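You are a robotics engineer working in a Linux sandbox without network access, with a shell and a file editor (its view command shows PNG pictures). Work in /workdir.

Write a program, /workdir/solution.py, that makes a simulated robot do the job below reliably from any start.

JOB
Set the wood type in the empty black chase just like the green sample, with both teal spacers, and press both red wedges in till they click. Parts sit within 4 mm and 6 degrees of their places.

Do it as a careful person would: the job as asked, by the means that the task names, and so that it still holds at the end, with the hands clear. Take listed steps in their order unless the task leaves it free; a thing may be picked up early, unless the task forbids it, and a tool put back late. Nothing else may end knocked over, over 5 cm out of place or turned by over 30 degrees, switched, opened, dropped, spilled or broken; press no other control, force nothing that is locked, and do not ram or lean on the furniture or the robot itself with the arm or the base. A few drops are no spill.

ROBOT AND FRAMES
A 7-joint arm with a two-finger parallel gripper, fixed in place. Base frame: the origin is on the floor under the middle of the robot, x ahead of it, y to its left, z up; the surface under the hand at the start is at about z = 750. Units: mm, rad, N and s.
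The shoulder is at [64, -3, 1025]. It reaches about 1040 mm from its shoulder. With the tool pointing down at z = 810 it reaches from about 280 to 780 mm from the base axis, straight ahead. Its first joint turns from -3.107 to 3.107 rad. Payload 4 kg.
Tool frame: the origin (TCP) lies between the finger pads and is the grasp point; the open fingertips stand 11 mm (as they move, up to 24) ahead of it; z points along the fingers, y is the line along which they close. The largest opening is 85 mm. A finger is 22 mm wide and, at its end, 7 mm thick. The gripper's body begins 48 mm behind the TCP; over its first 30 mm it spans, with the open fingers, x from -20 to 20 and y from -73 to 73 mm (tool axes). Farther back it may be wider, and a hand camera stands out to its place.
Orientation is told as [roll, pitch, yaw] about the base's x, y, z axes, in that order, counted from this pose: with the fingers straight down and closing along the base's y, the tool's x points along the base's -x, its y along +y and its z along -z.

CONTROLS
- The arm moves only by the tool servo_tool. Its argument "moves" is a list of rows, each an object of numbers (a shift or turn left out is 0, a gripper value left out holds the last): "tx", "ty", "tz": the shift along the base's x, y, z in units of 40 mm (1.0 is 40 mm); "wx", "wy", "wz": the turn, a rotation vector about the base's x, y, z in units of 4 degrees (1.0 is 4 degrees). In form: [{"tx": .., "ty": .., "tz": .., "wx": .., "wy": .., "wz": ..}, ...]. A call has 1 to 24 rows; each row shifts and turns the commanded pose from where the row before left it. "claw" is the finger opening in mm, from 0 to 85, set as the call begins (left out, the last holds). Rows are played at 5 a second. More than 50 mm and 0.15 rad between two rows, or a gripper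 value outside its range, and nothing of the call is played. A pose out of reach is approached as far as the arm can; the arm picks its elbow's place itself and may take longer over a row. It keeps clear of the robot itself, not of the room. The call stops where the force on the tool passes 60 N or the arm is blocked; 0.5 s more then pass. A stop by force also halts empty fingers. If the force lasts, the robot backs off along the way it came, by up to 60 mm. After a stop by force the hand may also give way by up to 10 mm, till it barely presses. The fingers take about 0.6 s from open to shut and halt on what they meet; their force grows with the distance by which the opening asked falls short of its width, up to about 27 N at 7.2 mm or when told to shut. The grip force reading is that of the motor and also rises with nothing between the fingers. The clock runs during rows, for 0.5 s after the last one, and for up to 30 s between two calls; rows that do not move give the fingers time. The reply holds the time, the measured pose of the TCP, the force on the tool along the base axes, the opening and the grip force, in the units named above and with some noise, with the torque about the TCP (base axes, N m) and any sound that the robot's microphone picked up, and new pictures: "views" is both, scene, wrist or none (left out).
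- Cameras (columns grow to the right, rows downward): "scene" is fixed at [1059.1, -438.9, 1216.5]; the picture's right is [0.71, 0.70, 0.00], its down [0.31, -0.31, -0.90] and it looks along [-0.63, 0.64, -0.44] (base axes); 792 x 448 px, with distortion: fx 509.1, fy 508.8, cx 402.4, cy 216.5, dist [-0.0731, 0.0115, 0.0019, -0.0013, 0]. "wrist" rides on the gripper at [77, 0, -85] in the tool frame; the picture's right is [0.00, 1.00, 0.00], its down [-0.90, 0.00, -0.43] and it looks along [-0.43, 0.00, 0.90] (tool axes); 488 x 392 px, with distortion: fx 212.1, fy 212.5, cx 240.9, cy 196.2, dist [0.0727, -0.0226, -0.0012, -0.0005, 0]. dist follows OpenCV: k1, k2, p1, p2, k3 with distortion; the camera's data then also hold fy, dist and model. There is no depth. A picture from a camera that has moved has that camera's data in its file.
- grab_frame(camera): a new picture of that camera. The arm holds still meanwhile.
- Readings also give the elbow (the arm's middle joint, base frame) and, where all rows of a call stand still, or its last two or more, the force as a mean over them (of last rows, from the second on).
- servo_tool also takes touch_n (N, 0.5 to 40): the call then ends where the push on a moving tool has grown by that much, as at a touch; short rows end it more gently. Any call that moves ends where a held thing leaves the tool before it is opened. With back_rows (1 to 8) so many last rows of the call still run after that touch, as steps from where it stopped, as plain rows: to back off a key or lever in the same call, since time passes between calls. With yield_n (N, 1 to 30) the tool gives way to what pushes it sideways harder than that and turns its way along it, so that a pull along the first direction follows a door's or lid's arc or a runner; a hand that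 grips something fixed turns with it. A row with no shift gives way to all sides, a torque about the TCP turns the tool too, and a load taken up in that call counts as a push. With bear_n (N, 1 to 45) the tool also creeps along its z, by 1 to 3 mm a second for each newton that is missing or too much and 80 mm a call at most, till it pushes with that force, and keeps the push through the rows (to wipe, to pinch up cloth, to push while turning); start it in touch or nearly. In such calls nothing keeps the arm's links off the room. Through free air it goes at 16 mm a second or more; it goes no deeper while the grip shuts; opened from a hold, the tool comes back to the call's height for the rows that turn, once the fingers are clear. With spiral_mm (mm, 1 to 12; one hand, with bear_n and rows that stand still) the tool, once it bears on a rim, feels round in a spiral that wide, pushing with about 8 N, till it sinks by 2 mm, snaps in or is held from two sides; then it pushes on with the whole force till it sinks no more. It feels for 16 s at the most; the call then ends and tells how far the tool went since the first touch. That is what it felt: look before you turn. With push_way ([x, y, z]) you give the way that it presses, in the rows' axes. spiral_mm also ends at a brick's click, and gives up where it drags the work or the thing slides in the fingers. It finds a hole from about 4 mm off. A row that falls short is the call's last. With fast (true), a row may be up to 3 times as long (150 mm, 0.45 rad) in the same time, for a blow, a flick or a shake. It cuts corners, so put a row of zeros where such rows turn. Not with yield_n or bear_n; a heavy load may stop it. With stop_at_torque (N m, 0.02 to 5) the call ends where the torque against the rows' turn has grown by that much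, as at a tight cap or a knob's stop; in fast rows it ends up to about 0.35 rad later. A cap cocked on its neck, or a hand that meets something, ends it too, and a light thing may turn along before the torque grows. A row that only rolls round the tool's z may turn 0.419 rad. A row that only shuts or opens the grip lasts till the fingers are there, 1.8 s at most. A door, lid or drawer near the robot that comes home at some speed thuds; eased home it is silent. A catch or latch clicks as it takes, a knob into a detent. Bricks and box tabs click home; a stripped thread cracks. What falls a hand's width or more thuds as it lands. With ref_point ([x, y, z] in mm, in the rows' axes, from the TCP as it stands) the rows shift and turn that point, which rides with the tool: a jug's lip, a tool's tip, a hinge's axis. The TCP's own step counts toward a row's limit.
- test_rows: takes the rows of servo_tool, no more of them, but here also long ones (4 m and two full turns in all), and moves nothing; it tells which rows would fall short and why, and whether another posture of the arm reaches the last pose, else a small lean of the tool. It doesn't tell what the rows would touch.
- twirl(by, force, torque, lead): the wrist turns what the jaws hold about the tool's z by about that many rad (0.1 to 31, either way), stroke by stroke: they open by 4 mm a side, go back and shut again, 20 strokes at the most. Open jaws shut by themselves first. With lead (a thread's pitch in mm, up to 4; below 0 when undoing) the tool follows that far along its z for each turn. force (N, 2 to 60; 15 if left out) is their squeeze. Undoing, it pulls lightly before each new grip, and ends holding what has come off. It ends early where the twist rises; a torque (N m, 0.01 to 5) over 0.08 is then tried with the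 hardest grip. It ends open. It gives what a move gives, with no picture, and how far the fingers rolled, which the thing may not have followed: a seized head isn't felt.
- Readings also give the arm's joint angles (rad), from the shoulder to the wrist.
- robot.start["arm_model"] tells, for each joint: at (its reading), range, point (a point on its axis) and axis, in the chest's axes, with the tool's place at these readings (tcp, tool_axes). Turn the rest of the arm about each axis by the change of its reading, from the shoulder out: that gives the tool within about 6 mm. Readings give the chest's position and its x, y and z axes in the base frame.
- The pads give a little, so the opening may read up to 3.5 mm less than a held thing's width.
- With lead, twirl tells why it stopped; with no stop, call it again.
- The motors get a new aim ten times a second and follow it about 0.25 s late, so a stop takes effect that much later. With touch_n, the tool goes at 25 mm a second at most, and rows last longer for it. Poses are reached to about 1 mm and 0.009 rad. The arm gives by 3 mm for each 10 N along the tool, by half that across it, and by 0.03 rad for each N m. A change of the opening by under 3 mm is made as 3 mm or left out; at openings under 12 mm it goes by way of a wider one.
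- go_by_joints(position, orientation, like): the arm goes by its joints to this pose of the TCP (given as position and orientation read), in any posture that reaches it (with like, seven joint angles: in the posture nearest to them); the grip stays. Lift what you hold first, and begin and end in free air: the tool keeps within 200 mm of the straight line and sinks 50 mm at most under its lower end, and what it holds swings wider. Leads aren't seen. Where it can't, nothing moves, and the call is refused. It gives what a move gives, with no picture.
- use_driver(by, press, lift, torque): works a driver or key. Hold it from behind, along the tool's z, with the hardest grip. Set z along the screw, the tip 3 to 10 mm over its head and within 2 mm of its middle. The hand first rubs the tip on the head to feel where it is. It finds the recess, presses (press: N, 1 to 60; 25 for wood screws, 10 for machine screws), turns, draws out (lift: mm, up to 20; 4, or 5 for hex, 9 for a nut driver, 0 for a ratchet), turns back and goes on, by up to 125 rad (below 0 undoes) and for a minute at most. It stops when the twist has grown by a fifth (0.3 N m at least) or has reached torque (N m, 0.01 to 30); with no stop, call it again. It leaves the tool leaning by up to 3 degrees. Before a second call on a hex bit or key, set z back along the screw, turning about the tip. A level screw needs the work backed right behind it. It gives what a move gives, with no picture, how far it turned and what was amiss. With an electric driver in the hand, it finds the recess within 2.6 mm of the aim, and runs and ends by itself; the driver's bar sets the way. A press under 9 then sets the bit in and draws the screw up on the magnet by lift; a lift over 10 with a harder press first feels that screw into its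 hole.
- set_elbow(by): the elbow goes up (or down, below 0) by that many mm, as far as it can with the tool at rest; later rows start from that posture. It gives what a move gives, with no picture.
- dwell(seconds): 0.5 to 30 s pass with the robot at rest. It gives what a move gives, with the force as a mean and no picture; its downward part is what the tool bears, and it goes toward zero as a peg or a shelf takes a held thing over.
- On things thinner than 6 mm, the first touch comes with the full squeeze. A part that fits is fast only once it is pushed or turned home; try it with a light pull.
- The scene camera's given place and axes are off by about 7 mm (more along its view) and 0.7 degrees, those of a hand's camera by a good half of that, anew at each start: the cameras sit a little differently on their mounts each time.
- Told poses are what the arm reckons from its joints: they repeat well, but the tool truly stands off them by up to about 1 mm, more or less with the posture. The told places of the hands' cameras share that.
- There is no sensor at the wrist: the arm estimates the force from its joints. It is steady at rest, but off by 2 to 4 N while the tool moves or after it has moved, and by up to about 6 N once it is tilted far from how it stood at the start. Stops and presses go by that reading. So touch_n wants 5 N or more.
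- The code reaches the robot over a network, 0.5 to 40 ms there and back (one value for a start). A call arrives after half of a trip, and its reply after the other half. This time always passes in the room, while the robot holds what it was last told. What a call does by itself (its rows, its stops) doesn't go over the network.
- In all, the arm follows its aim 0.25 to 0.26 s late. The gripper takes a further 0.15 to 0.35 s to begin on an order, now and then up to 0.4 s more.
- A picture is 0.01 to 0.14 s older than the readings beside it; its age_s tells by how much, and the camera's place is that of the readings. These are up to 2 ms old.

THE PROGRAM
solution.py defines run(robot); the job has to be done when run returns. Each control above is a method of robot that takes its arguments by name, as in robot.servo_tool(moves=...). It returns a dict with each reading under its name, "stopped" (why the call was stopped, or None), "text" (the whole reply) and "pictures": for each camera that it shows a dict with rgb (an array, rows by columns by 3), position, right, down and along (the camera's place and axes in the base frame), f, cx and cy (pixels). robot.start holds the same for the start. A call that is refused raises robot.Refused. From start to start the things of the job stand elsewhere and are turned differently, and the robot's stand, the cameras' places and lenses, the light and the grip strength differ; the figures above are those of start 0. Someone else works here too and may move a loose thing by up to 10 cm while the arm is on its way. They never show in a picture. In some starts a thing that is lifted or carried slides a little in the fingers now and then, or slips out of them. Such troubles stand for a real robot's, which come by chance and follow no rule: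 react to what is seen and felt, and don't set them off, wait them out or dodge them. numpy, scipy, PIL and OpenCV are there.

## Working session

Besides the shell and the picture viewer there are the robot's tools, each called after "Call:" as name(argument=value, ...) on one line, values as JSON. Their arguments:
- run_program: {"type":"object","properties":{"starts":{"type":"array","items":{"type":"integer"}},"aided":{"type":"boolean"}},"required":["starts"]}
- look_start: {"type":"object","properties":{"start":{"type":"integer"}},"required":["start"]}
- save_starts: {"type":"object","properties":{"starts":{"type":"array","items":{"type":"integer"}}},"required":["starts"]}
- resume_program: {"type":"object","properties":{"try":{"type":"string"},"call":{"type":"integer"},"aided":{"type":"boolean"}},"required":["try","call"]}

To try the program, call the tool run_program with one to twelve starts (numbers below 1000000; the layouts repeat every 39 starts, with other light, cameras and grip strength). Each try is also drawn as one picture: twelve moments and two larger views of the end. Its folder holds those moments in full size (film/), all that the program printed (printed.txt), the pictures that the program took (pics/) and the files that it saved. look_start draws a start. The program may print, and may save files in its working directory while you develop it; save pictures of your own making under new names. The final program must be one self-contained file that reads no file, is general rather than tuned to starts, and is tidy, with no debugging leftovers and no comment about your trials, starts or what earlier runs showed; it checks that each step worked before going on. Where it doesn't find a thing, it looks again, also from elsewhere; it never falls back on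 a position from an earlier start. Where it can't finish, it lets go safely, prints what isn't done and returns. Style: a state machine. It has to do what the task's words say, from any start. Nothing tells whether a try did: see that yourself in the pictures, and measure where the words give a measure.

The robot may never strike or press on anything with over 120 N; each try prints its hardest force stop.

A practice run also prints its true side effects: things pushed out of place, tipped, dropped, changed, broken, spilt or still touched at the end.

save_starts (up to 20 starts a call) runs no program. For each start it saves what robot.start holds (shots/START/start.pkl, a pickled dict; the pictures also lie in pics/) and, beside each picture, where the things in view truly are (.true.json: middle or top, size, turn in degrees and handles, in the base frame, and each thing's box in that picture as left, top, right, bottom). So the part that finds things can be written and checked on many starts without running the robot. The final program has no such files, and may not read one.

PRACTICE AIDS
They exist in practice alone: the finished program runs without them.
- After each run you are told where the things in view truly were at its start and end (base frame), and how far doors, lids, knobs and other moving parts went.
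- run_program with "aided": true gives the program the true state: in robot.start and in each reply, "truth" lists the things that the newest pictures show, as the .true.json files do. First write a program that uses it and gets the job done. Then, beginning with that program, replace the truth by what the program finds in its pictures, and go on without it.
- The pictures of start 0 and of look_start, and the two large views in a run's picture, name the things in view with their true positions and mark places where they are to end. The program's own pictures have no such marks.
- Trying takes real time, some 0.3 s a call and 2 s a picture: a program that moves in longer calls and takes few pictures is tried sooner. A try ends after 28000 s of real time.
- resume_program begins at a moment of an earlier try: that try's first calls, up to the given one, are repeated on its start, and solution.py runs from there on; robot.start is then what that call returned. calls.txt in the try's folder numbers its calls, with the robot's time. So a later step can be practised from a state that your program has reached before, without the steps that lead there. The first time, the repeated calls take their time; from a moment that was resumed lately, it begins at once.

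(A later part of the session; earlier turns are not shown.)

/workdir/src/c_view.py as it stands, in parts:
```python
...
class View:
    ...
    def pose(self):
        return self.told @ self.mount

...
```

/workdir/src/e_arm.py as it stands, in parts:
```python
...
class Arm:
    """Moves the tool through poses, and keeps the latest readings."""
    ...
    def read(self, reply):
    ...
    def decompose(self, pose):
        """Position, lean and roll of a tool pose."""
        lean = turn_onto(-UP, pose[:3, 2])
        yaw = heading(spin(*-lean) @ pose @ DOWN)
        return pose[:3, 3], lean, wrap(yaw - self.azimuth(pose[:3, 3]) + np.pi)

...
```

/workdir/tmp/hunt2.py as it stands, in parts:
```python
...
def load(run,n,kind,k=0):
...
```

Call:
run_program(starts=[90,91,92,93,94,95,96,97,98,99,100,101])

```text
start 90: the program ran to its end; ended at 702 s after 347 calls; force stops 0; side effects: none; picture: runs/020_start90/film.png
truly, at the start (base frame, mm): black chase middle [675.0, 297.0, 758.0], turned 130.0 degrees; letter d block middle [521.0, 441.0, 762.0], turned -113.0 degrees; letter g block middle [438.0, 558.0, 762.0], turned 174.0 degrees; letter s block middle [402.0, 369.0, 762.0], turned 56.0 degrees; letter a block middle [391.0, 477.0, 762.0], turned 46.0 degrees; letter n block middle [478.0, 362.0, 762.0], turned 40.0 degrees; letter e block middle [245.0, 511.0, 762.0], turned 103.0 degrees; letter r block middle [340.0, 560.0, 762.0], turned -85.0 degrees; spacing block middle [626.0, 163.0, 760.0], turned -152.0 degrees; spacing stick middle [759.0, 143.0, 760.0], turned -125.0 degrees; red wedge middle [720.0, 6.0, 756.0], turned 0.0 degrees; red wedge middle [556.0, 272.0, 756.0], turned 175.0 degrees
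truly, at the end (base frame, mm): black chase middle [675.0, 297.0, 758.0], turned 130.0 degrees; letter d block middle [675.0, 275.0, 767.0], turned 130.0 degrees; letter g block middle [619.0, 341.0, 767.0], turned 130.0 degrees; letter s block middle [725.0, 217.0, 767.0], turned 130.0 degrees; letter a block middle [639.0, 318.0, 767.0], turned 130.0 degrees; letter n block middle [707.0, 237.0, 767.0], turned -50.0 degrees; letter e block middle [691.0, 257.0, 767.0], turned 130.0 degrees; letter r block middle [657.0, 296.0, 767.0], turned 130.0 degrees; spacing block middle [604.0, 359.0, 765.0], turned 130.0 degrees; spacing stick middle [685.0, 306.0, 765.0], turned 130.0 degrees; red wedge middle [732.0, 273.0, 767.0], turned 130.0 degrees; red wedge middle [661.0, 357.0, 767.0], turned -50.0 degrees; red flat brush middle [795.0, 357.0, 758.0], turned -41.0 degrees; cream cover board middle [859.0, 416.0, 754.0], turned -42.0 degrees; green paint dish middle [955.0, 318.0, 762.0], turned -45.0 degrees; wooden paste brush middle [629.0, 502.0, 758.0], turned -43.0 degrees
truly, parts that move: right table drawer slides from 0 (shut) to 320 (open) mm: 0 at the start, 0 to 0 on the way, 0 at the end
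Done.

start 91: the program ran to its end; ended at 20 s after 21 calls; force stops 0; side effects: none; picture: runs/020_start91/film.png
truly, at the start (base frame, mm): black chase middle [569.0, 233.0, 758.0], turned -43.0 degrees; letter d block middle [443.0, 389.0, 762.0], turned 24.0 degrees; letter g block middle [325.0, 487.0, 762.0], turned 51.0 degrees; letter s block middle [363.0, 401.0, 762.0], turned -13.0 degrees; letter a block middle [516.0, 116.0, 762.0], turned -16.0 degrees; letter n block middle [365.0, 282.0, 762.0], turned 90.0 degrees; letter e block middle [294.0, 418.0, 762.0], turned 62.0 degrees; letter r block middle [254.0, 515.0, 762.0], turned -61.0 degrees; spacing block middle [405.0, 177.0, 760.0], turned 11.0 degrees; spacing stick middle [655.0, -49.0, 760.0], turned -17.0 degrees; red wedge middle [432.0, 236.0, 756.0], turned -70.0 degrees; red wedge middle [744.0, 101.0, 756.0], turned 13.0 degrees
truly, at the end (base frame, mm): black chase middle [569.0, 233.0, 758.0], turned -43.0 degrees; letter d block middle [443.0, 389.0, 762.0], turned 24.0 degrees; letter g block middle [325.0, 487.0, 762.0], turned 51.0 degrees; letter s block middle [363.0, 401.0, 762.0], turned -13.0 degrees; letter a block middle [516.0, 116.0, 762.0], turned -16.0 degrees; letter n block middle [365.0, 282.0, 762.0], turned 90.0 degrees; letter e block middle [294.0, 418.0, 762.0], turned 62.0 degrees; letter r block middle [254.0, 515.0, 762.0], turned -61.0 degrees; spacing block middle [405.0, 177.0, 760.0], turned 11.0 degrees; spacing stick middle [655.0, -49.0, 760.0], turned -17.0 degrees; red wedge middle [432.0, 236.0, 756.0], turned -70.0 degrees; red wedge middle [744.0, 101.0, 756.0], turned 13.0 degrees; green sample chase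 middle [868.0, -72.0, 776.0], turned -45.0 degrees
survey: the arm did not get there (None)
survey: the arm did not get there (None)
survey: the arm did not get there (None)
survey: the arm did not get there (None)
survey: the arm did not get there (None)
survey: the arm did not get there (None)
survey: the arm did not get there (None)
Not done: set the S, set the N, set the E, set the D, set the R, set the A, set the G, set the block, set the stick, set the wedge, set the wedge, press a wedge home, press a wedge home.

start 92: the program ran to its end; ended at 21 s after 21 calls; force stops 0; side effects: none; picture: runs/020_start92/film.png
truly, at the start (base frame, mm): black chase middle [616.0, 310.0, 758.0], turned -45.0 degrees; letter d block middle [428.0, 587.0, 763.0], turned -106.0 degrees; letter g block middle [426.0, 394.0, 762.0], turned -125.0 degrees; letter s block middle [349.0, 542.0, 762.0], turned -116.0 degrees; letter a block middle [320.0, 386.0, 762.0], turned 136.0 degrees; letter n block middle [483.0, 444.0, 762.0], turned -119.0 degrees; letter e block middle [277.0, 476.0, 762.0], turned 118.0 degrees; letter r block middle [476.0, 305.0, 762.0], turned 164.0 degrees; spacing block middle [489.0, 161.0, 760.0], turned -18.0 degrees; spacing stick middle [673.0, 26.0, 760.0], turned -59.0 degrees; red wedge middle [711.0, 109.0, 756.0], turned 18.0 degrees; red wedge middle [746.0, 200.0, 756.0], turned -158.0 degrees
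truly, at the end (base frame, mm): black chase middle [616.0, 310.0, 758.0], turned -45.0 degrees; letter d block middle [428.0, 587.0, 763.0], turned -106.0 degrees; letter g block middle [426.0, 394.0, 762.0], turned -125.0 degrees; letter s block middle [349.0, 542.0, 762.0], turned -116.0 degrees; letter a block middle [320.0, 386.0, 762.0], turned 136.0 degrees; letter n block middle [483.0, 444.0, 762.0], turned -119.0 degrees; letter e block middle [277.0, 476.0, 762.0], turned 118.0 degrees; letter r block middle [476.0, 305.0, 762.0], turned 164.0 degrees; spacing block middle [489.0, 161.0, 760.0], turned -18.0 degrees; spacing stick middle [673.0, 26.0, 760.0], turned -59.0 degrees; red wedge middle [711.0, 109.0, 756.0], turned 18.0 degrees; red wedge middle [746.0, 200.0, 756.0], turned -158.0 degrees; green sample chase middle [903.0, -37.0, 776.0], turned -45.0 degrees
survey: the arm did not get there (None)
survey: the arm did not get there (None)
survey: the arm did not get there (None)
survey: the arm did not get there (None)
survey: the arm did not get there (None)
survey: the arm did not get there (None)
survey: the arm did not get there (None)
Not done: set the S, set the N, set the E, set the D, set the R, set the A, set the G, set the block, set the stick, set the wedge, set the wedge, press a wedge home, press a wedge home.

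start 93: the program ran to its end; ended at 2260 s after 1118 calls; force stops 0; side effects: none; picture: runs/020_start93/film.png
truly, at the start (base frame, mm): black chase middle [662.0, 331.0, 758.0], turned -49.0 degrees; letter d block middle [539.0, 474.0, 762.0], turned -114.0 degrees; letter g block middle [374.0, 566.0, 762.0], turned 151.0 degrees; letter s block middle [424.0, 529.0, 762.0], turned -67.0 degrees; letter a block middle [407.0, 365.0, 762.0], turned 36.0 degrees; letter n block middle [430.0, 295.0, 762.0], turned 50.0 degrees; letter e block middle [630.0, 188.0, 762.0], turned 64.0 degrees; letter r block middle [552.0, 276.0, 762.0], turned 43.0 degrees; spacing block middle [772.0, 204.0, 760.0], turned -19.0 degrees; spacing stick middle [621.0, 127.0, 760.0], turned -39.0 degrees; red wedge middle [824.0, 125.0, 756.0], turned -174.0 degrees; red wedge middle [737.0, -16.0, 756.0], turned 126.0 degrees
truly, at the end (base frame, mm): black chase middle [662.0, 331.0, 758.0], turned -49.0 degrees; letter d block middle [662.0, 353.0, 767.0], turned -49.0 degrees; letter g block middle [719.0, 288.0, 767.0], turned -49.0 degrees; letter s block middle [611.0, 410.0, 767.0], turned -49.0 degrees; letter a block middle [699.0, 311.0, 767.0], turned -49.0 degrees; letter n block middle [629.0, 390.0, 767.0], turned -49.0 degrees; letter e block middle [646.0, 371.0, 767.0], turned -49.0 degrees; letter r block middle [679.0, 332.0, 767.0], turned -49.0 degrees; spacing block middle [735.0, 269.0, 765.0], turned -49.0 degrees; spacing stick middle [652.0, 322.0, 765.0], turned 131.0 degrees; red wedge middle [677.0, 271.0, 767.0], turned 131.0 degrees; red wedge middle [605.0, 354.0, 767.0], turned 131.0 degrees; red flat brush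 middle [795.0, 357.0, 758.0], turned -41.0 degrees; wooden paste brush middle [629.0, 502.0, 758.0], turned -43.0 degrees; cream cover board middle [859.0, 417.0, 754.0], turned -42.0 degrees; grey cover board middle [739.0, 527.0, 754.0], turned -42.0 degrees
truly, parts that move: right table drawer slides from 0 (shut) to 320 (open) mm: 0 at the start, 0 to 0 on the way, 0 at the end; left table drawer slides from 0 (shut) to 320 (open) mm: 0 at the start, 0 to 0 on the way, 0 at the end
inspect: the S is not seen in the jaws
inspect: the S is not seen in the jaws
inspect: the S is not seen in the jaws
inspect: the G is not seen in the jaws
inspect: the G is not seen in the jaws
inspect: the G is not seen in the jaws
inspect: the G is not seen in the jaws
inspect: the G is not seen in the jaws
inspect: the G is not seen in the jaws
inspect: the G is not seen in the jaws
inspect: the G is not seen in the jaws
inspect: the G is not seen in the jaws
inspect: the G is not seen in the jaws
inspect: the G is not seen in the jaws
inspect: the G is not seen in the jaws
inspect: the G is not seen in the jaws
inspect: the G is not seen in the jaws
inspect: the G is not seen in the jaws
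inspect: the G is not seen in the jaws
inspect: the G is not seen in the jaws
inspect: the G is not seen in the jaws
inspect: the G is not seen in the jaws
inspect: the G is not seen in the jaws
inspect: the G is not seen in the jaws
inspect: the G is not seen in the jaws
inspect: the G is not seen in the jaws
inspect: the G is not seen in the jaws
insert: the G met something on its way in
inspect: the G is not seen in the jaws
inspect: the G is not seen in the jaws
Done.

start 94: the program ran to its end; ended at 883 s after 423 calls; force stops 0; side effects: none; picture: runs/020_start94/film.png
truly, at the start (base frame, mm): black chase middle [685.0, 328.0, 758.0], turned -45.0 degrees; letter d block middle [430.0, 393.0, 762.0], turned -46.0 degrees; letter g block middle [492.0, 313.0, 762.0], turned 92.0 degrees; letter s block middle [637.0, 236.0, 762.0], turned 68.0 degrees; letter a block middle [453.0, 518.0, 762.0], turned -105.0 degrees; letter n block middle [428.0, 589.0, 762.0], turned 38.0 degrees; letter e block middle [573.0, 283.0, 762.0], turned -49.0 degrees; letter r block middle [361.0, 485.0, 762.0], turned 16.0 degrees; spacing block middle [875.0, 142.0, 760.0], turned -44.0 degrees; spacing stick middle [727.0, 88.0, 760.0], turned 127.0 degrees; red wedge middle [855.0, 209.0, 756.0], turned 177.0 degrees; red wedge middle [797.0, 118.0, 756.0], turned 50.0 degrees; blue glued book block middle [243.0, 681.0, 786.0], turned 48.0 degrees; rust glued book block middle [240.0, 679.0, 762.0], turned 45.0 degrees
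truly, at the end (base frame, mm): black chase middle [685.0, 328.0, 758.0], turned -45.0 degrees; letter d block middle [683.0, 350.0, 767.0], turned -45.0 degrees; letter g block middle [744.0, 288.0, 767.0], turned -45.0 degrees; letter s block middle [629.0, 404.0, 767.0], turned -45.0 degrees; letter a block middle [723.0, 310.0, 767.0], turned -45.0 degrees; letter n block middle [648.0, 385.0, 767.0], turned -45.0 degrees; letter e block middle [666.0, 367.0, 767.0], turned -45.0 degrees; letter r block middle [702.0, 331.0, 767.0], turned -45.0 degrees; spacing block middle [761.0, 271.0, 765.0], turned 135.0 degrees; spacing stick middle [675.0, 318.0, 765.0], turned -45.0 degrees; red wedge middle [704.0, 269.0, 767.0], turned 134.0 degrees; red wedge middle [626.0, 347.0, 767.0], turned 135.0 degrees; wooden paste brush middle [700.0, 502.0, 758.0], turned -43.0 degrees; grey cover board middle [810.0, 527.0, 754.0], turned -42.0 degrees; paste dish middle [700.0, 615.0, 762.0], turned -45.0 degrees; bone folder middle [572.0, 644.0, 756.0], turned -37.0 degrees
truly, parts that move: right table drawer slides from 0 (shut) to 320 (open) mm: 0 at the start, 0 to 0 on the way, 0 at the end
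Done.

start 95: the program ran to its end; ended at 875 s after 407 calls; force stops 0; side effects: none; picture: runs/020_start95/film.png
truly, at the start (base frame, mm): black chase middle [641.0, 347.0, 758.0], turned -52.0 degrees; letter d block middle [399.0, 347.0, 762.0], turned -95.0 degrees; letter g block middle [290.0, 579.0, 762.0], turned -38.0 degrees; letter s block middle [545.0, 196.0, 762.0], turned -17.0 degrees; letter a block middle [451.0, 399.0, 762.0], turned -128.0 degrees; letter n block middle [354.0, 485.0, 762.0], turned -125.0 degrees; letter e block middle [233.0, 518.0, 762.0], turned 43.0 degrees; letter r block middle [448.0, 561.0, 762.0], turned -104.0 degrees; spacing block middle [677.0, 100.0, 760.0], turned 110.0 degrees; spacing stick middle [769.0, 63.0, 760.0], turned -123.0 degrees; red wedge middle [764.0, 243.0, 756.0], turned 31.0 degrees; red wedge middle [852.0, 184.0, 756.0], turned 32.0 degrees
truly, at the end (base frame, mm): black chase middle [641.0, 348.0, 758.0], turned -52.0 degrees; letter d block middle [643.0, 369.0, 767.0], turned -52.0 degrees; letter g block middle [696.0, 301.0, 767.0], turned -52.0 degrees; letter s block middle [595.0, 430.0, 767.0], turned -52.0 degrees; letter a block middle [677.0, 325.0, 767.0], turned -52.0 degrees; letter n block middle [612.0, 408.0, 767.0], turned -52.0 degrees; letter e block middle [628.0, 388.0, 767.0], turned -52.0 degrees; letter r block middle [659.0, 348.0, 767.0], turned -52.0 degrees; spacing block middle [711.0, 281.0, 765.0], turned -52.0 degrees; spacing stick middle [630.0, 339.0, 765.0], turned -52.0 degrees; red wedge middle [653.0, 287.0, 767.0], turned -53.0 degrees; red wedge middle [586.0, 374.0, 767.0], turned 128.0 degrees; red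 flat brush middle [795.0, 357.0, 758.0], turned -41.0 degrees; wooden paste brush middle [629.0, 502.0, 758.0], turned -43.0 degrees; cream cover board middle [859.0, 416.0, 754.0], turned -42.0 degrees; grey cover board middle [739.0, 527.0, 754.0], turned -42.0 degrees
Done.

start 96: the program ran to its end; ended at 20 s after 21 calls; force stops 0; side effects: none; picture: runs/020_start96/film.png
truly, at the start (base frame, mm): black chase middle [534.0, 131.0, 758.0], turned -163.0 degrees; letter d block middle [412.0, 236.0, 762.0], turned 69.0 degrees; letter g block middle [169.0, 414.0, 762.0], turned -104.0 degrees; letter s block middle [339.0, 177.0, 762.0], turned -18.0 degrees; letter a block middle [426.0, 446.0, 763.0], turned 80.0 degrees; letter n block middle [285.0, 338.0, 762.0], turned 15.0 degrees; letter e block middle [475.0, 268.0, 762.0], turned 122.0 degrees; letter r block middle [245.0, 432.0, 762.0], turned -137.0 degrees; spacing block middle [716.0, -118.0, 760.0], turned -16.0 degrees; spacing stick middle [631.0, -134.0, 760.0], turned -52.0 degrees; red wedge middle [671.0, -35.0, 756.0], turned 15.0 degrees; red wedge middle [714.0, 104.0, 756.0], turned -41.0 degrees
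truly, at the end (base frame, mm): black chase middle [534.0, 131.0, 758.0], turned -163.0 degrees; letter d block middle [412.0, 236.0, 762.0], turned 69.0 degrees; letter g block middle [169.0, 414.0, 762.0], turned -104.0 degrees; letter s block middle [339.0, 177.0, 762.0], turned -18.0 degrees; letter a block middle [426.0, 446.0, 763.0], turned 80.0 degrees; letter n block middle [285.0, 338.0, 762.0], turned 15.0 degrees; letter e block middle [475.0, 268.0, 762.0], turned 122.0 degrees; letter r block middle [245.0, 432.0, 762.0], turned -137.0 degrees; spacing block middle [716.0, -118.0, 760.0], turned -16.0 degrees; spacing stick middle [631.0, -134.0, 760.0], turned -52.0 degrees; red wedge middle [671.0, -35.0, 756.0], turned 15.0 degrees; red wedge middle [714.0, 104.0, 756.0], turned -41.0 degrees; red flat brush middle [741.0, 221.0, 758.0], turned -42.0 degrees; green sample chase middle [868.0, -143.0, 776.0], turned -45.0 degrees
survey: the arm did not get there (None)
survey: the arm did not get there (None)
survey: the arm did not get there (None)
survey: the arm did not get there (None)
survey: the arm did not get there (None)
survey: the arm did not get there (None)
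survey: the arm did not get there (None)
Not done: set the S, set the N, set the E, set the D, set the R, set the A, set the G, set the block, set the stick, set the wedge, set the wedge, press a wedge home, press a wedge home.

start 97: the program ran to its end; ended at 720 s after 357 calls; force stops 0; side effects: none; picture: runs/020_start97/film.png
truly, at the start (base frame, mm): black chase middle [675.0, 264.0, 758.0], turned -42.0 degrees; letter d block middle [399.0, 511.0, 762.0], turned 64.0 degrees; letter g block middle [424.0, 439.0, 762.0], turned -53.0 degrees; letter s block middle [504.0, 545.0, 763.0], turned -81.0 degrees; letter a block middle [497.0, 325.0, 762.0], turned 178.0 degrees; letter n block middle [372.0, 595.0, 762.0], turned 52.0 degrees; letter e block middle [392.0, 349.0, 762.0], turned 120.0 degrees; letter r block middle [558.0, 389.0, 762.0], turned -18.0 degrees; spacing block middle [839.0, -42.0, 760.0], turned 165.0 degrees; spacing stick middle [618.0, 151.0, 760.0], turned -45.0 degrees; red wedge middle [800.0, 124.0, 756.0], turned 23.0 degrees; red wedge middle [750.0, 86.0, 756.0], turned -155.0 degrees; wooden paste brush middle [664.0, 467.0, 758.0], turned -43.0 degrees
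truly, at the end (base frame, mm): black chase middle [675.0, 264.0, 758.0], turned -42.0 degrees; letter d block middle [672.0, 286.0, 767.0], turned -42.0 degrees; letter g block middle [737.0, 228.0, 767.0], turned -42.0 degrees; letter s block middle [614.0, 337.0, 767.0], turned -42.0 degrees; letter a block middle [714.0, 249.0, 767.0], turned -42.0 degrees; letter n block middle [635.0, 319.0, 767.0], turned 138.0 degrees; letter e block middle [654.0, 302.0, 767.0], turned -42.0 degrees; letter r block middle [692.0, 268.0, 767.0], turned -42.0 degrees; spacing block middle [755.0, 212.0, 765.0], turned 138.0 degrees; spacing stick middle [665.0, 254.0, 765.0], turned -42.0 degrees; red wedge middle [615.0, 280.0, 767.0], turned -41.0 degrees; red wedge middle [698.0, 207.0, 767.0], turned -42.0 degrees; red flat brush middle [830.0, 322.0, 758.0], turned -41.0 degrees; wooden paste brush middle [664.0, 467.0, 758.0], turned -43.0 degrees; cream cover board middle [894.0, 381.0, 754.0], turned -42.0 degrees; grey cover board middle [774.0, 492.0, 754.0], turned -42.0 degrees
Done.

start 98: the program ran to its end; ended at 758 s after 372 calls; force stops 0; side effects: none; picture: runs/020_start98/film.png
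truly, at the start (base frame, mm): black chase middle [644.0, 152.0, 758.0], turned -50.0 degrees; letter d block middle [513.0, 342.0, 762.0], turned -47.0 degrees; letter g block middle [499.0, 420.0, 762.0], turned -137.0 degrees; letter s block middle [458.0, 252.0, 762.0], turned 72.0 degrees; letter a block middle [229.0, 424.0, 762.0], turned -32.0 degrees; letter n block middle [359.0, 235.0, 762.0], turned -129.0 degrees; letter e block middle [334.0, 304.0, 762.0], turned -35.0 degrees; letter r block middle [432.0, 205.0, 762.0], turned 37.0 degrees; spacing block middle [772.0, 36.0, 760.0], turned 35.0 degrees; spacing stick middle [566.0, 74.0, 760.0], turned 131.0 degrees; red wedge middle [836.0, 93.0, 756.0], turned -9.0 degrees; red wedge middle [710.0, -70.0, 756.0], turned -98.0 degrees; red flat brush middle [760.0, 251.0, 758.0], turned -41.0 degrees
truly, at the end (base frame, mm): black chase middle [644.0, 152.0, 758.0], turned -50.0 degrees; letter d block middle [644.0, 173.0, 767.0], turned -50.0 degrees; letter g block middle [700.0, 107.0, 767.0], turned -50.0 degrees; letter s block middle [594.0, 232.0, 767.0], turned -50.0 degrees; letter a block middle [680.0, 131.0, 767.0], turned -50.0 degrees; letter n block middle [612.0, 211.0, 767.0], turned -50.0 degrees; letter e block middle [628.0, 192.0, 767.0], turned -50.0 degrees; letter r block middle [661.0, 153.0, 767.0], turned -50.0 degrees; spacing block middle [715.0, 89.0, 765.0], turned 130.0 degrees; spacing stick middle [633.0, 143.0, 765.0], turned 130.0 degrees; red wedge middle [587.0, 176.0, 767.0], turned -50.0 degrees; red wedge middle [658.0, 92.0, 767.0], turned -50.0 degrees; red flat brush middle [760.0, 251.0, 758.0], turned -41.0 degrees; cream cover board middle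 [824.0, 311.0, 754.0], turned -42.0 degrees; wooden paste brush middle [594.0, 396.0, 758.0], turned -43.0 degrees; green paint dish middle [919.0, 212.0, 762.0], turned -45.0 degrees
Done.

start 99: the program ran to its end; ended at 19 s after 21 calls; force stops 0; side effects: none; picture: runs/020_start99/film.png
truly, at the start (base frame, mm): black chase middle [583.0, 226.0, 758.0], turned 142.0 degrees; letter d block middle [266.0, 393.0, 762.0], turned 97.0 degrees; letter g block middle [415.0, 147.0, 762.0], turned -126.0 degrees; letter s block middle [212.0, 541.0, 762.0], turned -81.0 degrees; letter a block middle [384.0, 350.0, 762.0], turned -42.0 degrees; letter n block middle [391.0, 437.0, 762.0], turned -110.0 degrees; letter e block middle [329.0, 479.0, 762.0], turned -13.0 degrees; letter r block middle [325.0, 300.0, 762.0], turned 141.0 degrees; spacing block middle [459.0, 330.0, 760.0], turned -20.0 degrees; spacing stick middle [569.0, 47.0, 760.0], turned 133.0 degrees; red wedge middle [462.0, 181.0, 756.0], turned -50.0 degrees; red wedge middle [730.0, 103.0, 756.0], turned 45.0 degrees
truly, at the end (base frame, mm): black chase middle [583.0, 226.0, 758.0], turned 142.0 degrees; letter d block middle [266.0, 393.0, 762.0], turned 97.0 degrees; letter g block middle [415.0, 147.0, 762.0], turned -126.0 degrees; letter s block middle [212.0, 541.0, 762.0], turned -81.0 degrees; letter a block middle [384.0, 350.0, 762.0], turned -42.0 degrees; letter n block middle [391.0, 437.0, 762.0], turned -110.0 degrees; letter e block middle [329.0, 479.0, 762.0], turned -13.0 degrees; letter r block middle [325.0, 300.0, 762.0], turned 141.0 degrees; spacing block middle [459.0, 330.0, 760.0], turned -20.0 degrees; spacing stick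 middle [569.0, 47.0, 760.0], turned 133.0 degrees; red wedge middle [462.0, 181.0, 756.0], turned -50.0 degrees; red wedge middle [730.0, 103.0, 756.0], turned 45.0 degrees; green sample chase middle [868.0, -72.0, 776.0], turned -45.0 degrees
survey: the arm did not get there (None)
survey: the arm did not get there (None)
survey: the arm did not get there (None)
survey: the arm did not get there (None)
survey: the arm did not get there (None)
survey: the arm did not get there (None)
survey: the arm did not get there (None)
Not done: set the S, set the N, set the E, set the D, set the R, set the A, set the G, set the block, set the stick, set the wedge, set the wedge, press a wedge home, press a wedge home.

start 100: the program ran to its end; ended at 770 s after 376 calls; force stops 0; side effects: none; picture: runs/020_start100/film.png
truly, at the start (base frame, mm): black chase middle [483.0, 216.0, 758.0], turned 166.0 degrees; letter d block middle [234.0, 389.0, 762.0], turned -121.0 degrees; letter g block middle [299.0, 279.0, 762.0], turned -36.0 degrees; letter s block middle [347.0, 519.0, 762.0], turned -166.0 degrees; letter a block middle [400.0, 415.0, 762.0], turned -63.0 degrees; letter n block middle [184.0, 482.0, 762.0], turned 150.0 degrees; letter e block middle [310.0, 415.0, 762.0], turned -178.0 degrees; letter r block middle [131.0, 451.0, 762.0], turned -114.0 degrees; spacing block middle [564.0, 324.0, 760.0], turned 37.0 degrees; spacing stick middle [650.0, -24.0, 760.0], turned 127.0 degrees; red wedge middle [701.0, 115.0, 756.0], turned -100.0 degrees; red wedge middle [762.0, 151.0, 756.0], turned 141.0 degrees; wooden paste brush middle [558.0, 431.0, 758.0], turned -43.0 degrees
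truly, at the end (base frame, mm): black chase middle [483.0, 216.0, 758.0], turned 166.0 degrees; letter d block middle [495.0, 198.0, 767.0], turned 166.0 degrees; letter g block middle [411.0, 219.0, 767.0], turned 166.0 degrees; letter s block middle [570.0, 179.0, 767.0], turned 166.0 degrees; letter a block middle [441.0, 212.0, 767.0], turned 166.0 degrees; letter n block middle [544.0, 186.0, 767.0], turned 166.0 degrees; letter e block middle [519.0, 192.0, 767.0], turned 166.0 degrees; letter r block middle [469.0, 205.0, 767.0], turned 166.0 degrees; spacing block middle [386.0, 226.0, 765.0], turned -14.0 degrees; spacing stick middle [487.0, 230.0, 765.0], turned 166.0 degrees; red wedge middle [543.0, 229.0, 767.0], turned 166.0 degrees; red wedge middle [436.0, 256.0, 767.0], turned -15.0 degrees; wooden paste brush middle [558.0, 431.0, 758.0], turned -43.0 degrees; red flat brush middle [724.0, 286.0, 758.0], turned -41.0 degrees; grey cover board middle [668.0, 456.0, 754.0], turned -42.0 degrees; paste dish middle [558.0, 545.0, 762.0], turned -45.0 degrees
inspect: the stick is not seen in the jaws
inspect: the stick is not seen in the jaws
Done.

start 101: the program ran to its end; ended at 743 s after 376 calls; force stops 0; side effects: none; picture: runs/020_start101/film.png
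truly, at the start (base frame, mm): black chase middle [600.0, 69.0, 758.0], turned -45.0 degrees; letter d block middle [541.0, 325.0, 762.0], turned -59.0 degrees; letter g block middle [426.0, 435.0, 762.0], turned 155.0 degrees; letter s block middle [490.0, 377.0, 762.0], turned 134.0 degrees; letter a block middle [388.0, 232.0, 762.0], turned 138.0 degrees; letter n block middle [313.0, 354.0, 762.0], turned 77.0 degrees; letter e block middle [501.0, 252.0, 762.0], turned 32.0 degrees; letter r block middle [728.0, 195.0, 762.0], turned 102.0 degrees; spacing block middle [629.0, 221.0, 760.0], turned -60.0 degrees; spacing stick middle [625.0, -70.0, 760.0], turned 132.0 degrees; red wedge middle [773.0, -92.0, 756.0], turned -140.0 degrees; red wedge middle [799.0, -31.0, 756.0], turned -152.0 degrees; blue glued book block middle [207.0, 504.0, 786.0], turned 48.0 degrees; rust glued book block middle [205.0, 502.0, 762.0], turned 45.0 degrees; rubber stamp middle [361.0, 566.0, 789.0], turned -45.0 degrees; bone folder middle [537.0, 467.0, 756.0], turned -37.0 degrees
truly, at the end (base frame, mm): black chase middle [600.0, 69.0, 758.0], turned -45.0 degrees; letter d block middle [598.0, 90.0, 767.0], turned -45.0 degrees; letter g block middle [660.0, 29.0, 767.0], turned -45.0 degrees; letter s block middle [544.0, 145.0, 767.0], turned -45.0 degrees; letter a block middle [638.0, 51.0, 767.0], turned -45.0 degrees; letter n block middle [563.0, 125.0, 767.0], turned -45.0 degrees; letter e block middle [581.0, 107.0, 767.0], turned -45.0 degrees; letter r block middle [617.0, 71.0, 767.0], turned -45.0 degrees; spacing block middle [678.0, 11.0, 765.0], turned -45.0 degrees; spacing stick middle [590.0, 58.0, 765.0], turned 135.0 degrees; red wedge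 middle [619.0, 10.0, 767.0], turned -44.0 degrees; red wedge middle [541.0, 88.0, 767.0], turned -45.0 degrees; wooden paste brush middle [664.0, 325.0, 758.0], turned -43.0 degrees; red flat brush middle [830.0, 180.0, 758.0], turned -41.0 degrees; grey cover board middle [774.0, 350.0, 754.0], turned -42.0 degrees; paste dish middle [665.0, 438.0, 762.0], turned -45.0 degrees
truly, parts that move: journal front cover turns from 90 (shut) to 0 (open) degrees: 88.7 at the start, 88.7 to 88.7 on the way, 88.7 at the end; cream journal page turns from 89 (shut) to 5 (open) degrees: 88.9 at the start, 88.9 to 88.9 on the way, 88.9 at the end; lilac journal page turns from 89 (shut) to 7 (open) degrees: 89.2 at the start, 89.2 to 89.2 on the way, 89.2 at the end
Done.
```

```bash
cd /workdir; cat runs/020_start91/calls.txt | head -30; cat runs/020_start91/debug.txt | head -20; ls runs/020_start91 runs/020_start91/pics; ls shots | head -50
```

```text
1 2.4 s servo_tool
2 3.1 s servo_tool
3 4.2 s servo_tool
4 4.9 s servo_tool
5 5.8 s servo_tool
6 6.9 s servo_tool
7 7.6 s servo_tool
8 8.3 s servo_tool
9 9.5 s servo_tool
10 10.2 s servo_tool
11 11.1 s servo_tool
12 12.2 s servo_tool
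13 12.9 s servo_tool
14 13.6 s servo_tool
15 14.7 s servo_tool
16 15.4 s servo_tool
17 16.3 s servo_tool
18 17.4 s servo_tool
19 18.1 s servo_tool
20 18.8 s servo_tool
21 19.9 s servo_tool
== survey None
TROUBLE the arm did not get there (None) 
== recover None
== survey None
TROUBLE the arm did not get there (None) 
== recover None
== survey None
TROUBLE the arm did not get there (None) 
== recover None
== survey None
TROUBLE the arm did not get there (None) 
== recover None
== survey None
TROUBLE the arm did not get there (None) 
== recover None
== survey None
TROUBLE the arm did not get there (None) 
== recover None
== survey None
TROUBLE the arm did not get there (None) 
runs/020_start91:
calls.txt
debug.txt
film
film.png
pics
printed.txt
solution.py

runs/020_start91/pics:
000_scene.json
000_scene.png
000_wrist.json
000_wrist.png
0
1
10
11
12
13
14
15
16
17
18
19
2
20
21
22
23
24
25
26
27
28
29
3
30
31
32
33
34
35
36
37
38
4
5
6
7
8
9
```

View /workdir/runs/020_start91/film.png

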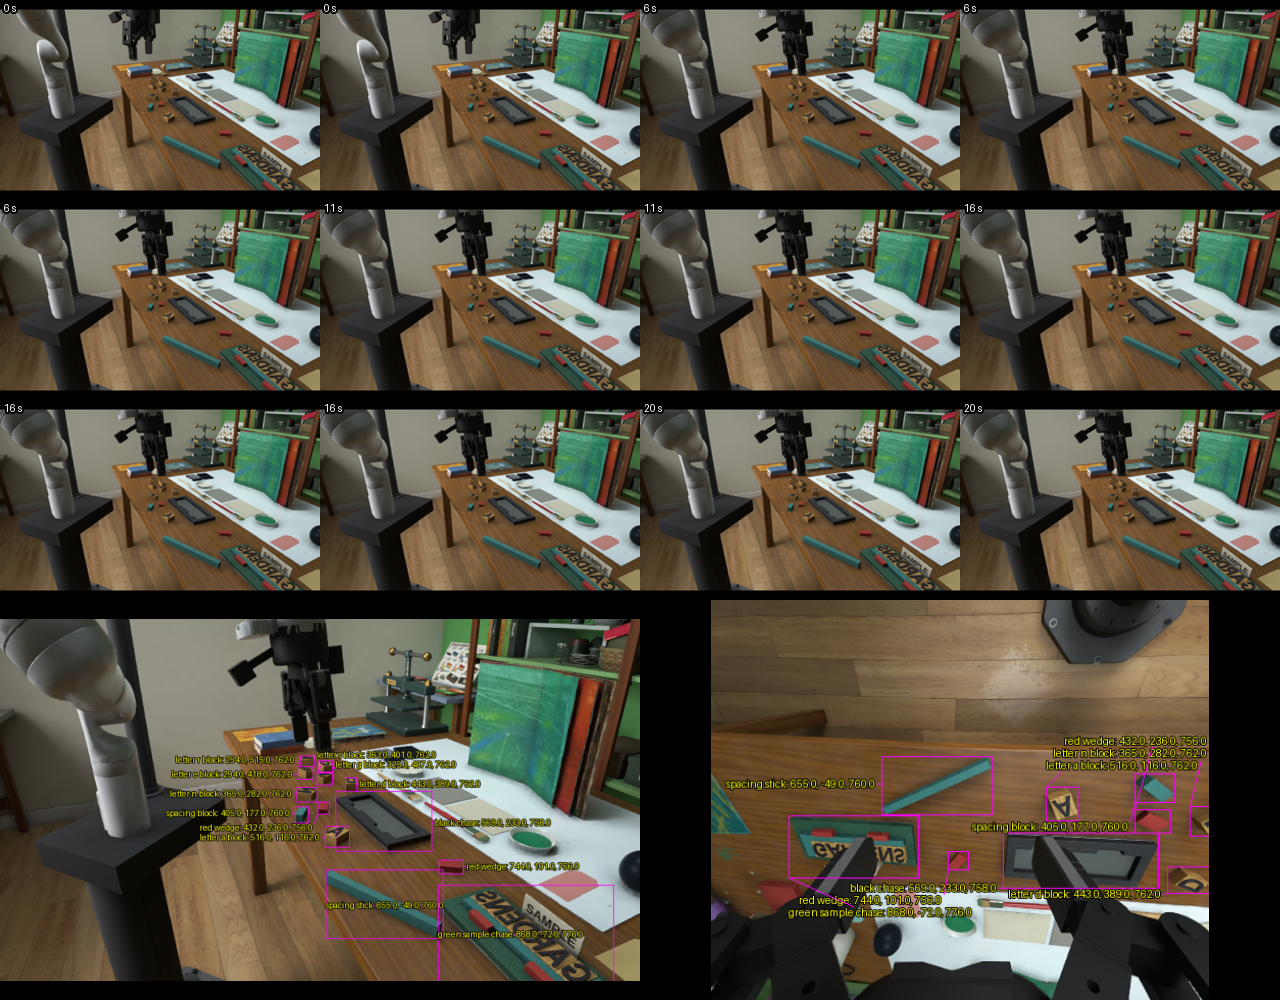

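```bash
cd /workdir && python - <<'E'
exec(open('/workdir/tmp/common.py').read())
class R: pass
for s in range(39):
    st=pickle.load(open(f'shots/{s}/start.pkl','rb')); r=R(); r.start=st; a=Arm(r)
    print(s,a.pose[:3,3].round(),a.joints.round(2),'roll',round(a.decompose(a.pose)[2],2),a.shoulder.round(), '<<<' if s in (13,14,18,21) else '')
print(st['arm_model']['range'])
E
```

```text
0 [ 350.  350. 1025.] [ 0.88  0.36  0.    1.47 -0.    1.3   2.27] roll 2.26 [  60.   -0. 1025.] 
1 [ 200.  414. 1005.] [ 1.23  0.34 -0.02  1.57  0.01  1.23  1.89] roll 1.9 [  60.    0. 1025.] 
2 [ 279.  379. 1040.] [ 1.04  0.32 -0.01  1.49  0.    1.33  2.1 ] roll 2.1 [  60.    0. 1025.] 
3 [503.  35. 999.] [-0.53  0.53 -0.96  1.54  0.45  1.3   2.66] roll 3.06 [  60.   -0. 1025.] 
4 [ 456.   62. 1054.] [-0.61  0.42 -1.12  1.55  0.38  1.41  2.6 ] roll 2.99 [  60.    0. 1025.] 
5 [ 370.  287. 1092.] [0.75 0.26 0.01 1.4  0.   1.48 2.4 ] roll 2.4 [  60.    0. 1025.] 
6 [ 457.  -50. 1050.] [ 2.1  -0.8   1.38  1.61  0.79  1.68  2.45] roll -3.02 [  60.    0. 1025.] 
7 [542.  33. 990.] [-0.46  0.63 -0.93  1.42  0.5   1.34  2.66] roll 3.07 [  60.    0. 1025.] 
8 [ 468.  277. 1050.] [ 0.42  0.46 -0.28  1.26  0.13  1.44  2.45] roll 2.54 [  60.    0. 1025.] 
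9 [ 254.  384. 1041.] [ 1.07  0.3  -0.04  1.51  0.01  1.32  2.03] roll 2.04 [  60.   -0. 1025.] 
10 [ 341.  310. 1046.] [ 0.81  0.27 -0.03  1.54  0.01  1.33  2.3 ] roll 2.31 [  60.    0. 1025.] 
11 [ 416.  196. 1075.] [ 0.06  0.28 -0.59  1.48  0.16  1.42  2.48] roll 2.64 [  60.   -0. 1025.] 
12 [ 203.  390. 1057.] [ 1.2   0.26 -0.02  1.52  0.    1.37  1.92] roll 1.93 [  60.   -0. 1025.] 
13 [ 461.    1. 1034.] [ 2.21 -0.77  1.46  1.65  0.76  1.59  2.36] roll 3.14 [  60.    0. 1025.] <<<
14 [ 470.  -61. 1096.] [ 0.29  0.26  0.6   1.43 -0.14  1.49 -2.84] roll -2.99 [  60.   -0. 1025.] <<<
15 [522.  23. 991.] [-0.6   0.68 -1.15  1.49  0.62  1.38  2.55] roll 3.09 [  60.    0. 1025.] 
16 [ 277.  396. 1011.] [1.07 0.37 0.   1.52 0.   1.26 2.08] roll 2.07 [  60.    0. 1025.] 
17 [ 253.  357. 1034.] [1.07 0.25 0.   1.6  0.   1.29 2.07] roll 2.07 [  60.    0. 1025.] 
18 [ 286.  359. 1095.] [ 1.05  0.26  0.06  1.39 -0.01  1.49  2.15] roll 2.14 [  60.    0. 1025.] <<<
19 [ 187.  421. 1064.] [ 1.27  0.31 -0.01  1.42  0.    1.4   1.86] roll 1.86 [  60.   -0. 1025.] 
20 [ 542.  -31. 1006.] [ 0.4   0.51  0.76  1.43 -0.35  1.34 -2.77] roll -3.08 [  60.    0. 1025.] 
21 [ 454.  -75. 1044.] [ 0.25  0.25  0.56  1.61 -0.14  1.32 -2.8 ] roll -2.95 [  60.    0. 1025.] <<<
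22 [ 421.  186. 1084.] [ 0.06  0.27 -0.56  1.46  0.14  1.45  2.52] roll 2.67 [  60.    0. 1025.] 
23 [537. -82. 990.] [ 0.3   0.53  0.77  1.46 -0.38  1.3  -2.64] roll -2.97 [  60.    0. 1025.] 
24 [ 446. -111. 1085.] [-0.04  0.22  0.31  1.5  -0.07  1.44 -2.79] roll -2.86 [  60.    0. 1025.] 
25 [ 138.  439. 1025.] [ 1.36  0.35 -0.05  1.5   0.02  1.29  1.74] roll 1.75 [  60.    0. 1025.] 
26 [ 226.  400. 1021.] [ 1.14  0.32 -0.04  1.55  0.02  1.27  1.95] roll 1.96 [  60.    0. 1025.] 
27 [ 397.  232. 1097.] [ 0.26  0.26 -0.45  1.42  0.12  1.49  2.43] roll 2.54 [  60.    0. 1025.] 
28 [ 438.  322. 1059.] [ 0.67  0.45 -0.06  1.23  0.02  1.46  2.42] roll 2.44 [  60.    0. 1025.] 
29 [ 520. -155.  993.] [ 0.11  0.52  0.71  1.45 -0.34  1.3  -2.52] roll -2.81 [  60.    0. 1025.] 
30 [529. -67. 999.] [ 0.35  0.5   0.79  1.48 -0.36  1.31 -2.67] roll -3.0 [  60.   -0. 1025.] 
31 [ 446.  109. 1093.] [-0.51  0.44 -1.21  1.44  0.4   1.54  2.47] roll 2.87 [  60.    0. 1025.] 
32 [ 257.  381. 1000.] [ 1.09  0.33 -0.    1.61  0.    1.2   2.05] roll 2.05 [  60.    0. 1025.] 
33 [378. 262. 998.] [ 0.49  0.31 -0.26  1.66  0.09  1.18  2.37] roll 2.45 [  60.   -0. 1025.] 
34 [ 373.  270. 1012.] [ 0.54  0.3  -0.22  1.63  0.07  1.22  2.37] roll 2.43 [  60.    0. 1025.] 
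35 [ 449.  100. 1097.] [-0.48  0.38 -1.08  1.43  0.33  1.53  2.56] roll 2.89 [  60.   -0. 1025.] 
36 [ 534.  -65. 1031.] [ 0.24  0.45  0.6   1.39 -0.25  1.38 -2.78] roll -3.0 [  60.    0. 1025.] 
37 [ 478. -169. 1046.] [ 0.14  0.4   0.79  1.45 -0.28  1.4  -2.48] roll -2.76 [  60.    0. 1025.] 
38 [ 407.  185. 1009.] [ 0.01  0.3  -0.62  1.69  0.18  1.21  2.47] roll 2.65 [  60.    0. 1025.] 
[[-3.05433, 3.05433], [-2.19911, 2.19911], [-3.05433, 3.05433], [0.03491, 2.53073], [-3.05433, 3.05433], [-2.04204, 2.04204], [-3.05433, 3.05433]]
```

```bash
cd /workdir && grep -B2 "^in_hand" runs/020_start93/debug.txt | grep -v "^--\|^==" | paste - - | cut -c1-120 | head -50; grep -B2 "^in_hand stick" runs/020_start100/debug.txt | grep -v "^--\|^==" | paste - - ; cat runs/020*/debug.txt | grep ^in_hand | awk '{print $2,$3}' | sort | awk '{a[$1]=a[$1]" "$2} END{for(k in a) print k,a[k]}'
```

```text
snap 40 cpu 44.64	in_hand S 0.49 1.00 243 [-0.6 0.3 3.2 0.8 1.0 -1.1]
snap 41 cpu 45.06	in_hand S 0.49 1.00 243 [-0.5 0.4 2.9 0.6 0.6 -0.9]
snap 42 cpu 45.87	in_hand S 0.52 1.00 243 [0.3 0.9 1.0 0.5 0.4 -0.9]
snap 56 cpu 79.95	in_hand S 0.49 1.00 243 [0.0 0.9 2.7 0.6 0.6 -0.7]
snap 57 cpu 80.61	in_hand S 0.53 1.00 243 [-0.1 1.0 2.7 0.6 0.9 -0.7]
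snap 62 cpu 84.47	in_hand N 0.88 1.00 275 [-1.1 1.7 -0.7 0.7 -1.2 -0.6]
snap 66 cpu 87.70	in_hand E 0.63 1.00 240 [-2.1 -0.1 0.1 0.3 -0.4 -0.4]
snap 70 cpu 90.85	in_hand D 0.64 1.00 264 [0.4 0.7 0.6 0.4 -1.1 -0.6]
snap 74 cpu 94.43	in_hand R 0.84 1.00 237 [-0.3 2.0 0.1 0.7 -0.3 -1.0]
snap 78 cpu 97.47	in_hand A 0.84 1.00 242 [-2.0 1.9 0.3 0.9 0.3 -0.5]
snap 82 cpu 100.44	in_hand G 0.49 1.00 270 [0.7 0.4 0.6 0.5 0.8 -0.8]
snap 83 cpu 101.00	in_hand G 0.46 1.00 270 [1.0 0.7 0.3 0.4 0.1 -0.5]
snap 84 cpu 101.78	in_hand G 0.89 1.00 253 [-0.7 2.4 0.3 0.8 1.6 -1.2]
snap 88 cpu 106.15	in_hand G 0.45 1.00 270 [1.5 0.3 -0.0 0.7 0.6 -1.1]
snap 89 cpu 106.83	in_hand G 0.50 1.00 270 [1.7 0.5 -0.2 0.5 0.6 -1.0]
snap 90 cpu 107.63	in_hand G 0.89 1.00 253 [0.2 2.4 -0.0 0.7 0.5 -1.3]
snap 94 cpu 112.20	in_hand G 0.45 1.00 270 [2.1 0.7 -0.0 0.2 0.3 -0.4]
snap 95 cpu 112.65	in_hand G 0.50 1.00 270 [2.1 0.3 -0.0 0.2 0.6 -0.5]
snap 96 cpu 113.54	in_hand G 0.91 1.00 252 [-0.5 2.5 1.2 0.7 1.1 -1.2]
snap 100 cpu 117.41	in_hand G 0.43 1.00 270 [2.8 1.0 -0.3 0.2 -0.1 -0.3]
snap 101 cpu 117.98	in_hand G 0.49 1.00 270 [2.3 1.0 0.2 0.4 0.1 -0.5]
snap 102 cpu 118.59	in_hand G 0.88 1.00 253 [0.6 2.2 0.7 0.7 1.0 -1.2]
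snap 106 cpu 122.76	in_hand G 0.41 1.00 270 [2.4 0.7 -0.9 0.5 0.3 -0.9]
snap 107 cpu 123.34	in_hand G 0.50 1.00 270 [1.9 0.7 -0.5 0.3 0.1 -0.4]
snap 108 cpu 124.14	in_hand G 0.87 1.00 253 [0.4 2.2 -0.6 0.6 0.5 -1.0]
snap 112 cpu 128.54	in_hand G 0.44 1.00 270 [1.7 0.4 1.9 0.3 0.0 -0.5]
snap 113 cpu 129.14	in_hand G 0.49 1.00 270 [2.6 1.3 -0.2 0.1 -0.3 -0.2]
snap 114 cpu 129.90	in_hand G 0.92 1.00 253 [0.6 2.3 1.2 0.5 0.7 -1.3]
snap 118 cpu 134.03	in_hand G 0.47 1.00 270 [1.5 0.8 -0.2 0.3 0.5 -0.5]
snap 119 cpu 134.65	in_hand G 0.50 1.00 270 [1.3 0.4 0.2 0.3 0.4 -0.5]
snap 120 cpu 135.46	in_hand G 0.52 1.00 270 [-1.3 0.3 1.5 0.5 0.9 -0.8]
snap 124 cpu 140.32	in_hand G 0.50 1.00 270 [1.0 0.7 -0.6 0.2 -0.0 -0.4]
snap 125 cpu 140.97	in_hand G 0.50 1.00 270 [1.3 0.9 -0.4 0.2 0.2 -0.4]
snap 126 cpu 141.66	in_hand G 0.89 1.00 252 [-1.1 2.2 -0.1 0.4 0.8 -0.7]
snap 130 cpu 144.93	in_hand G 0.47 1.00 270 [2.4 0.4 -0.1 0.4 0.3 -0.6]
snap 131 cpu 145.55	in_hand G 0.47 1.00 270 [2.5 0.4 -0.0 0.4 0.4 -0.5]
snap 132 cpu 146.38	in_hand G 0.58 1.00 254 [-1.1 2.0 2.1 0.3 1.2 0.4]
snap 136 cpu 150.45	in_hand G 0.44 1.00 270 [1.3 0.7 -0.1 0.4 0.2 -0.6]
snap 137 cpu 151.06	in_hand G 0.45 1.00 270 [1.3 1.1 -0.2 0.5 0.1 -0.7]
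snap 138 cpu 151.80	in_hand G 0.92 1.00 252 [-0.7 2.3 0.2 0.5 0.5 -1.0]
snap 142 cpu 155.48	in_hand G 0.50 1.00 270 [2.6 0.7 0.1 0.5 0.2 -0.9]
snap 143 cpu 156.05	in_hand G 0.49 1.00 270 [1.6 0.8 1.8 0.6 0.2 -0.9]
snap 144 cpu 156.63	in_hand G 0.93 1.00 254 [0.8 2.2 0.2 0.7 0.2 -1.0]
snap 148 cpu 160.84	in_hand G 0.43 1.00 270 [2.4 0.4 0.1 0.2 0.5 -0.4]
snap 149 cpu 161.23	in_hand G 0.49 1.00 270 [2.1 0.5 -0.2 0.1 0.6 -0.4]
snap 150 cpu 162.04	in_hand G 0.90 1.00 252 [-0.5 2.3 1.2 0.6 1.4 -1.3]
snap 154 cpu 166.60	in_hand G 0.53 1.00 270 [2.2 0.4 -0.4 0.1 0.2 -0.2]
snap 155 cpu 167.11	in_hand G 0.48 1.00 270 [0.1 0.3 0.1 0.1 0.5 -0.2]
snap 156 cpu 167.81	in_hand G 0.92 1.00 253 [-2.0 2.1 0.8 0.5 1.0 -1.2]
snap 160 cpu 172.26	in_hand G 0.44 1.00 270 [1.8 0.3 -0.2 0.3 0.9 -0.5]
snap 53 cpu 55.65	in_hand stick 0.49 0.67 140 [-0.0 1.4 -0.3 0.1 2.3 0.4]
snap 54 cpu 56.16	in_hand stick 0.50 0.66 140 [-0.9 1.2 -0.0 0.1 2.2 0.5]
snap 55 cpu 56.98	in_hand stick 0.99 0.94 145 [1.4 -0.1 5.3 0.0 0.1 -0.3]
snap 59 cpu 61.68	in_hand stick 0.63 0.45 145 [0.8 1.8 5.9 0.0 0.1 -0.3]
wedge  0.69 0.71 0.78 0.83 0.84 0.85 0.88 0.88 0.89 0.89 0.90 0.90 0.91 0.91 0.91 0.91 0.91 0.92 0.92 0.92 0.93 0.93 0.93 0.94 0.94 0.94 0.94 0.95 0.95 0.95 0.96 0.96 0.96 0.96 0.96 0.96 0.96 0.96 0.97 0.97 0.97 0.97 0.98 0.98
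N  0.68 0.72 0.86 0.88 0.88 0.89 0.89 0.90
A  0.84 0.86 0.86 0.87 0.90 0.90 0.90 0.90
block  0.69 0.79 0.89 0.90 0.90 0.93 0.93 0.96 0.97
D  0.64 0.87 0.88 0.88 0.91 0.92 0.93 0.95
R  0.83 0.84 0.85 0.89 0.90 0.91 0.91 0.93
E  0.63 0.79 0.86 0.89 0.89 0.91 0.93 0.95
S  0.49 0.49 0.49 0.52 0.53 0.80 0.84 0.86 0.86 0.88 0.91 0.94
G  0.41 0.43 0.43 0.44 0.44 0.44 0.45 0.45 0.45 0.46 0.47 0.47 0.47 0.48 0.49 0.49 0.49 0.49 0.49 0.50 0.50 0.50 0.50 0.50 0.50 0.50 0.51 0.52 0.53 0.58 0.86 0.87 0.87 0.87 0.87 0.88 0.89 0.89 0.89 0.89 0.90 0.90 0.91 0.91 0.92 0.92 0.92 0.93
stick  0.49 0.50 0.51 0.63 0.76 0.84 0.88 0.90 0.92 0.93 0.99
```

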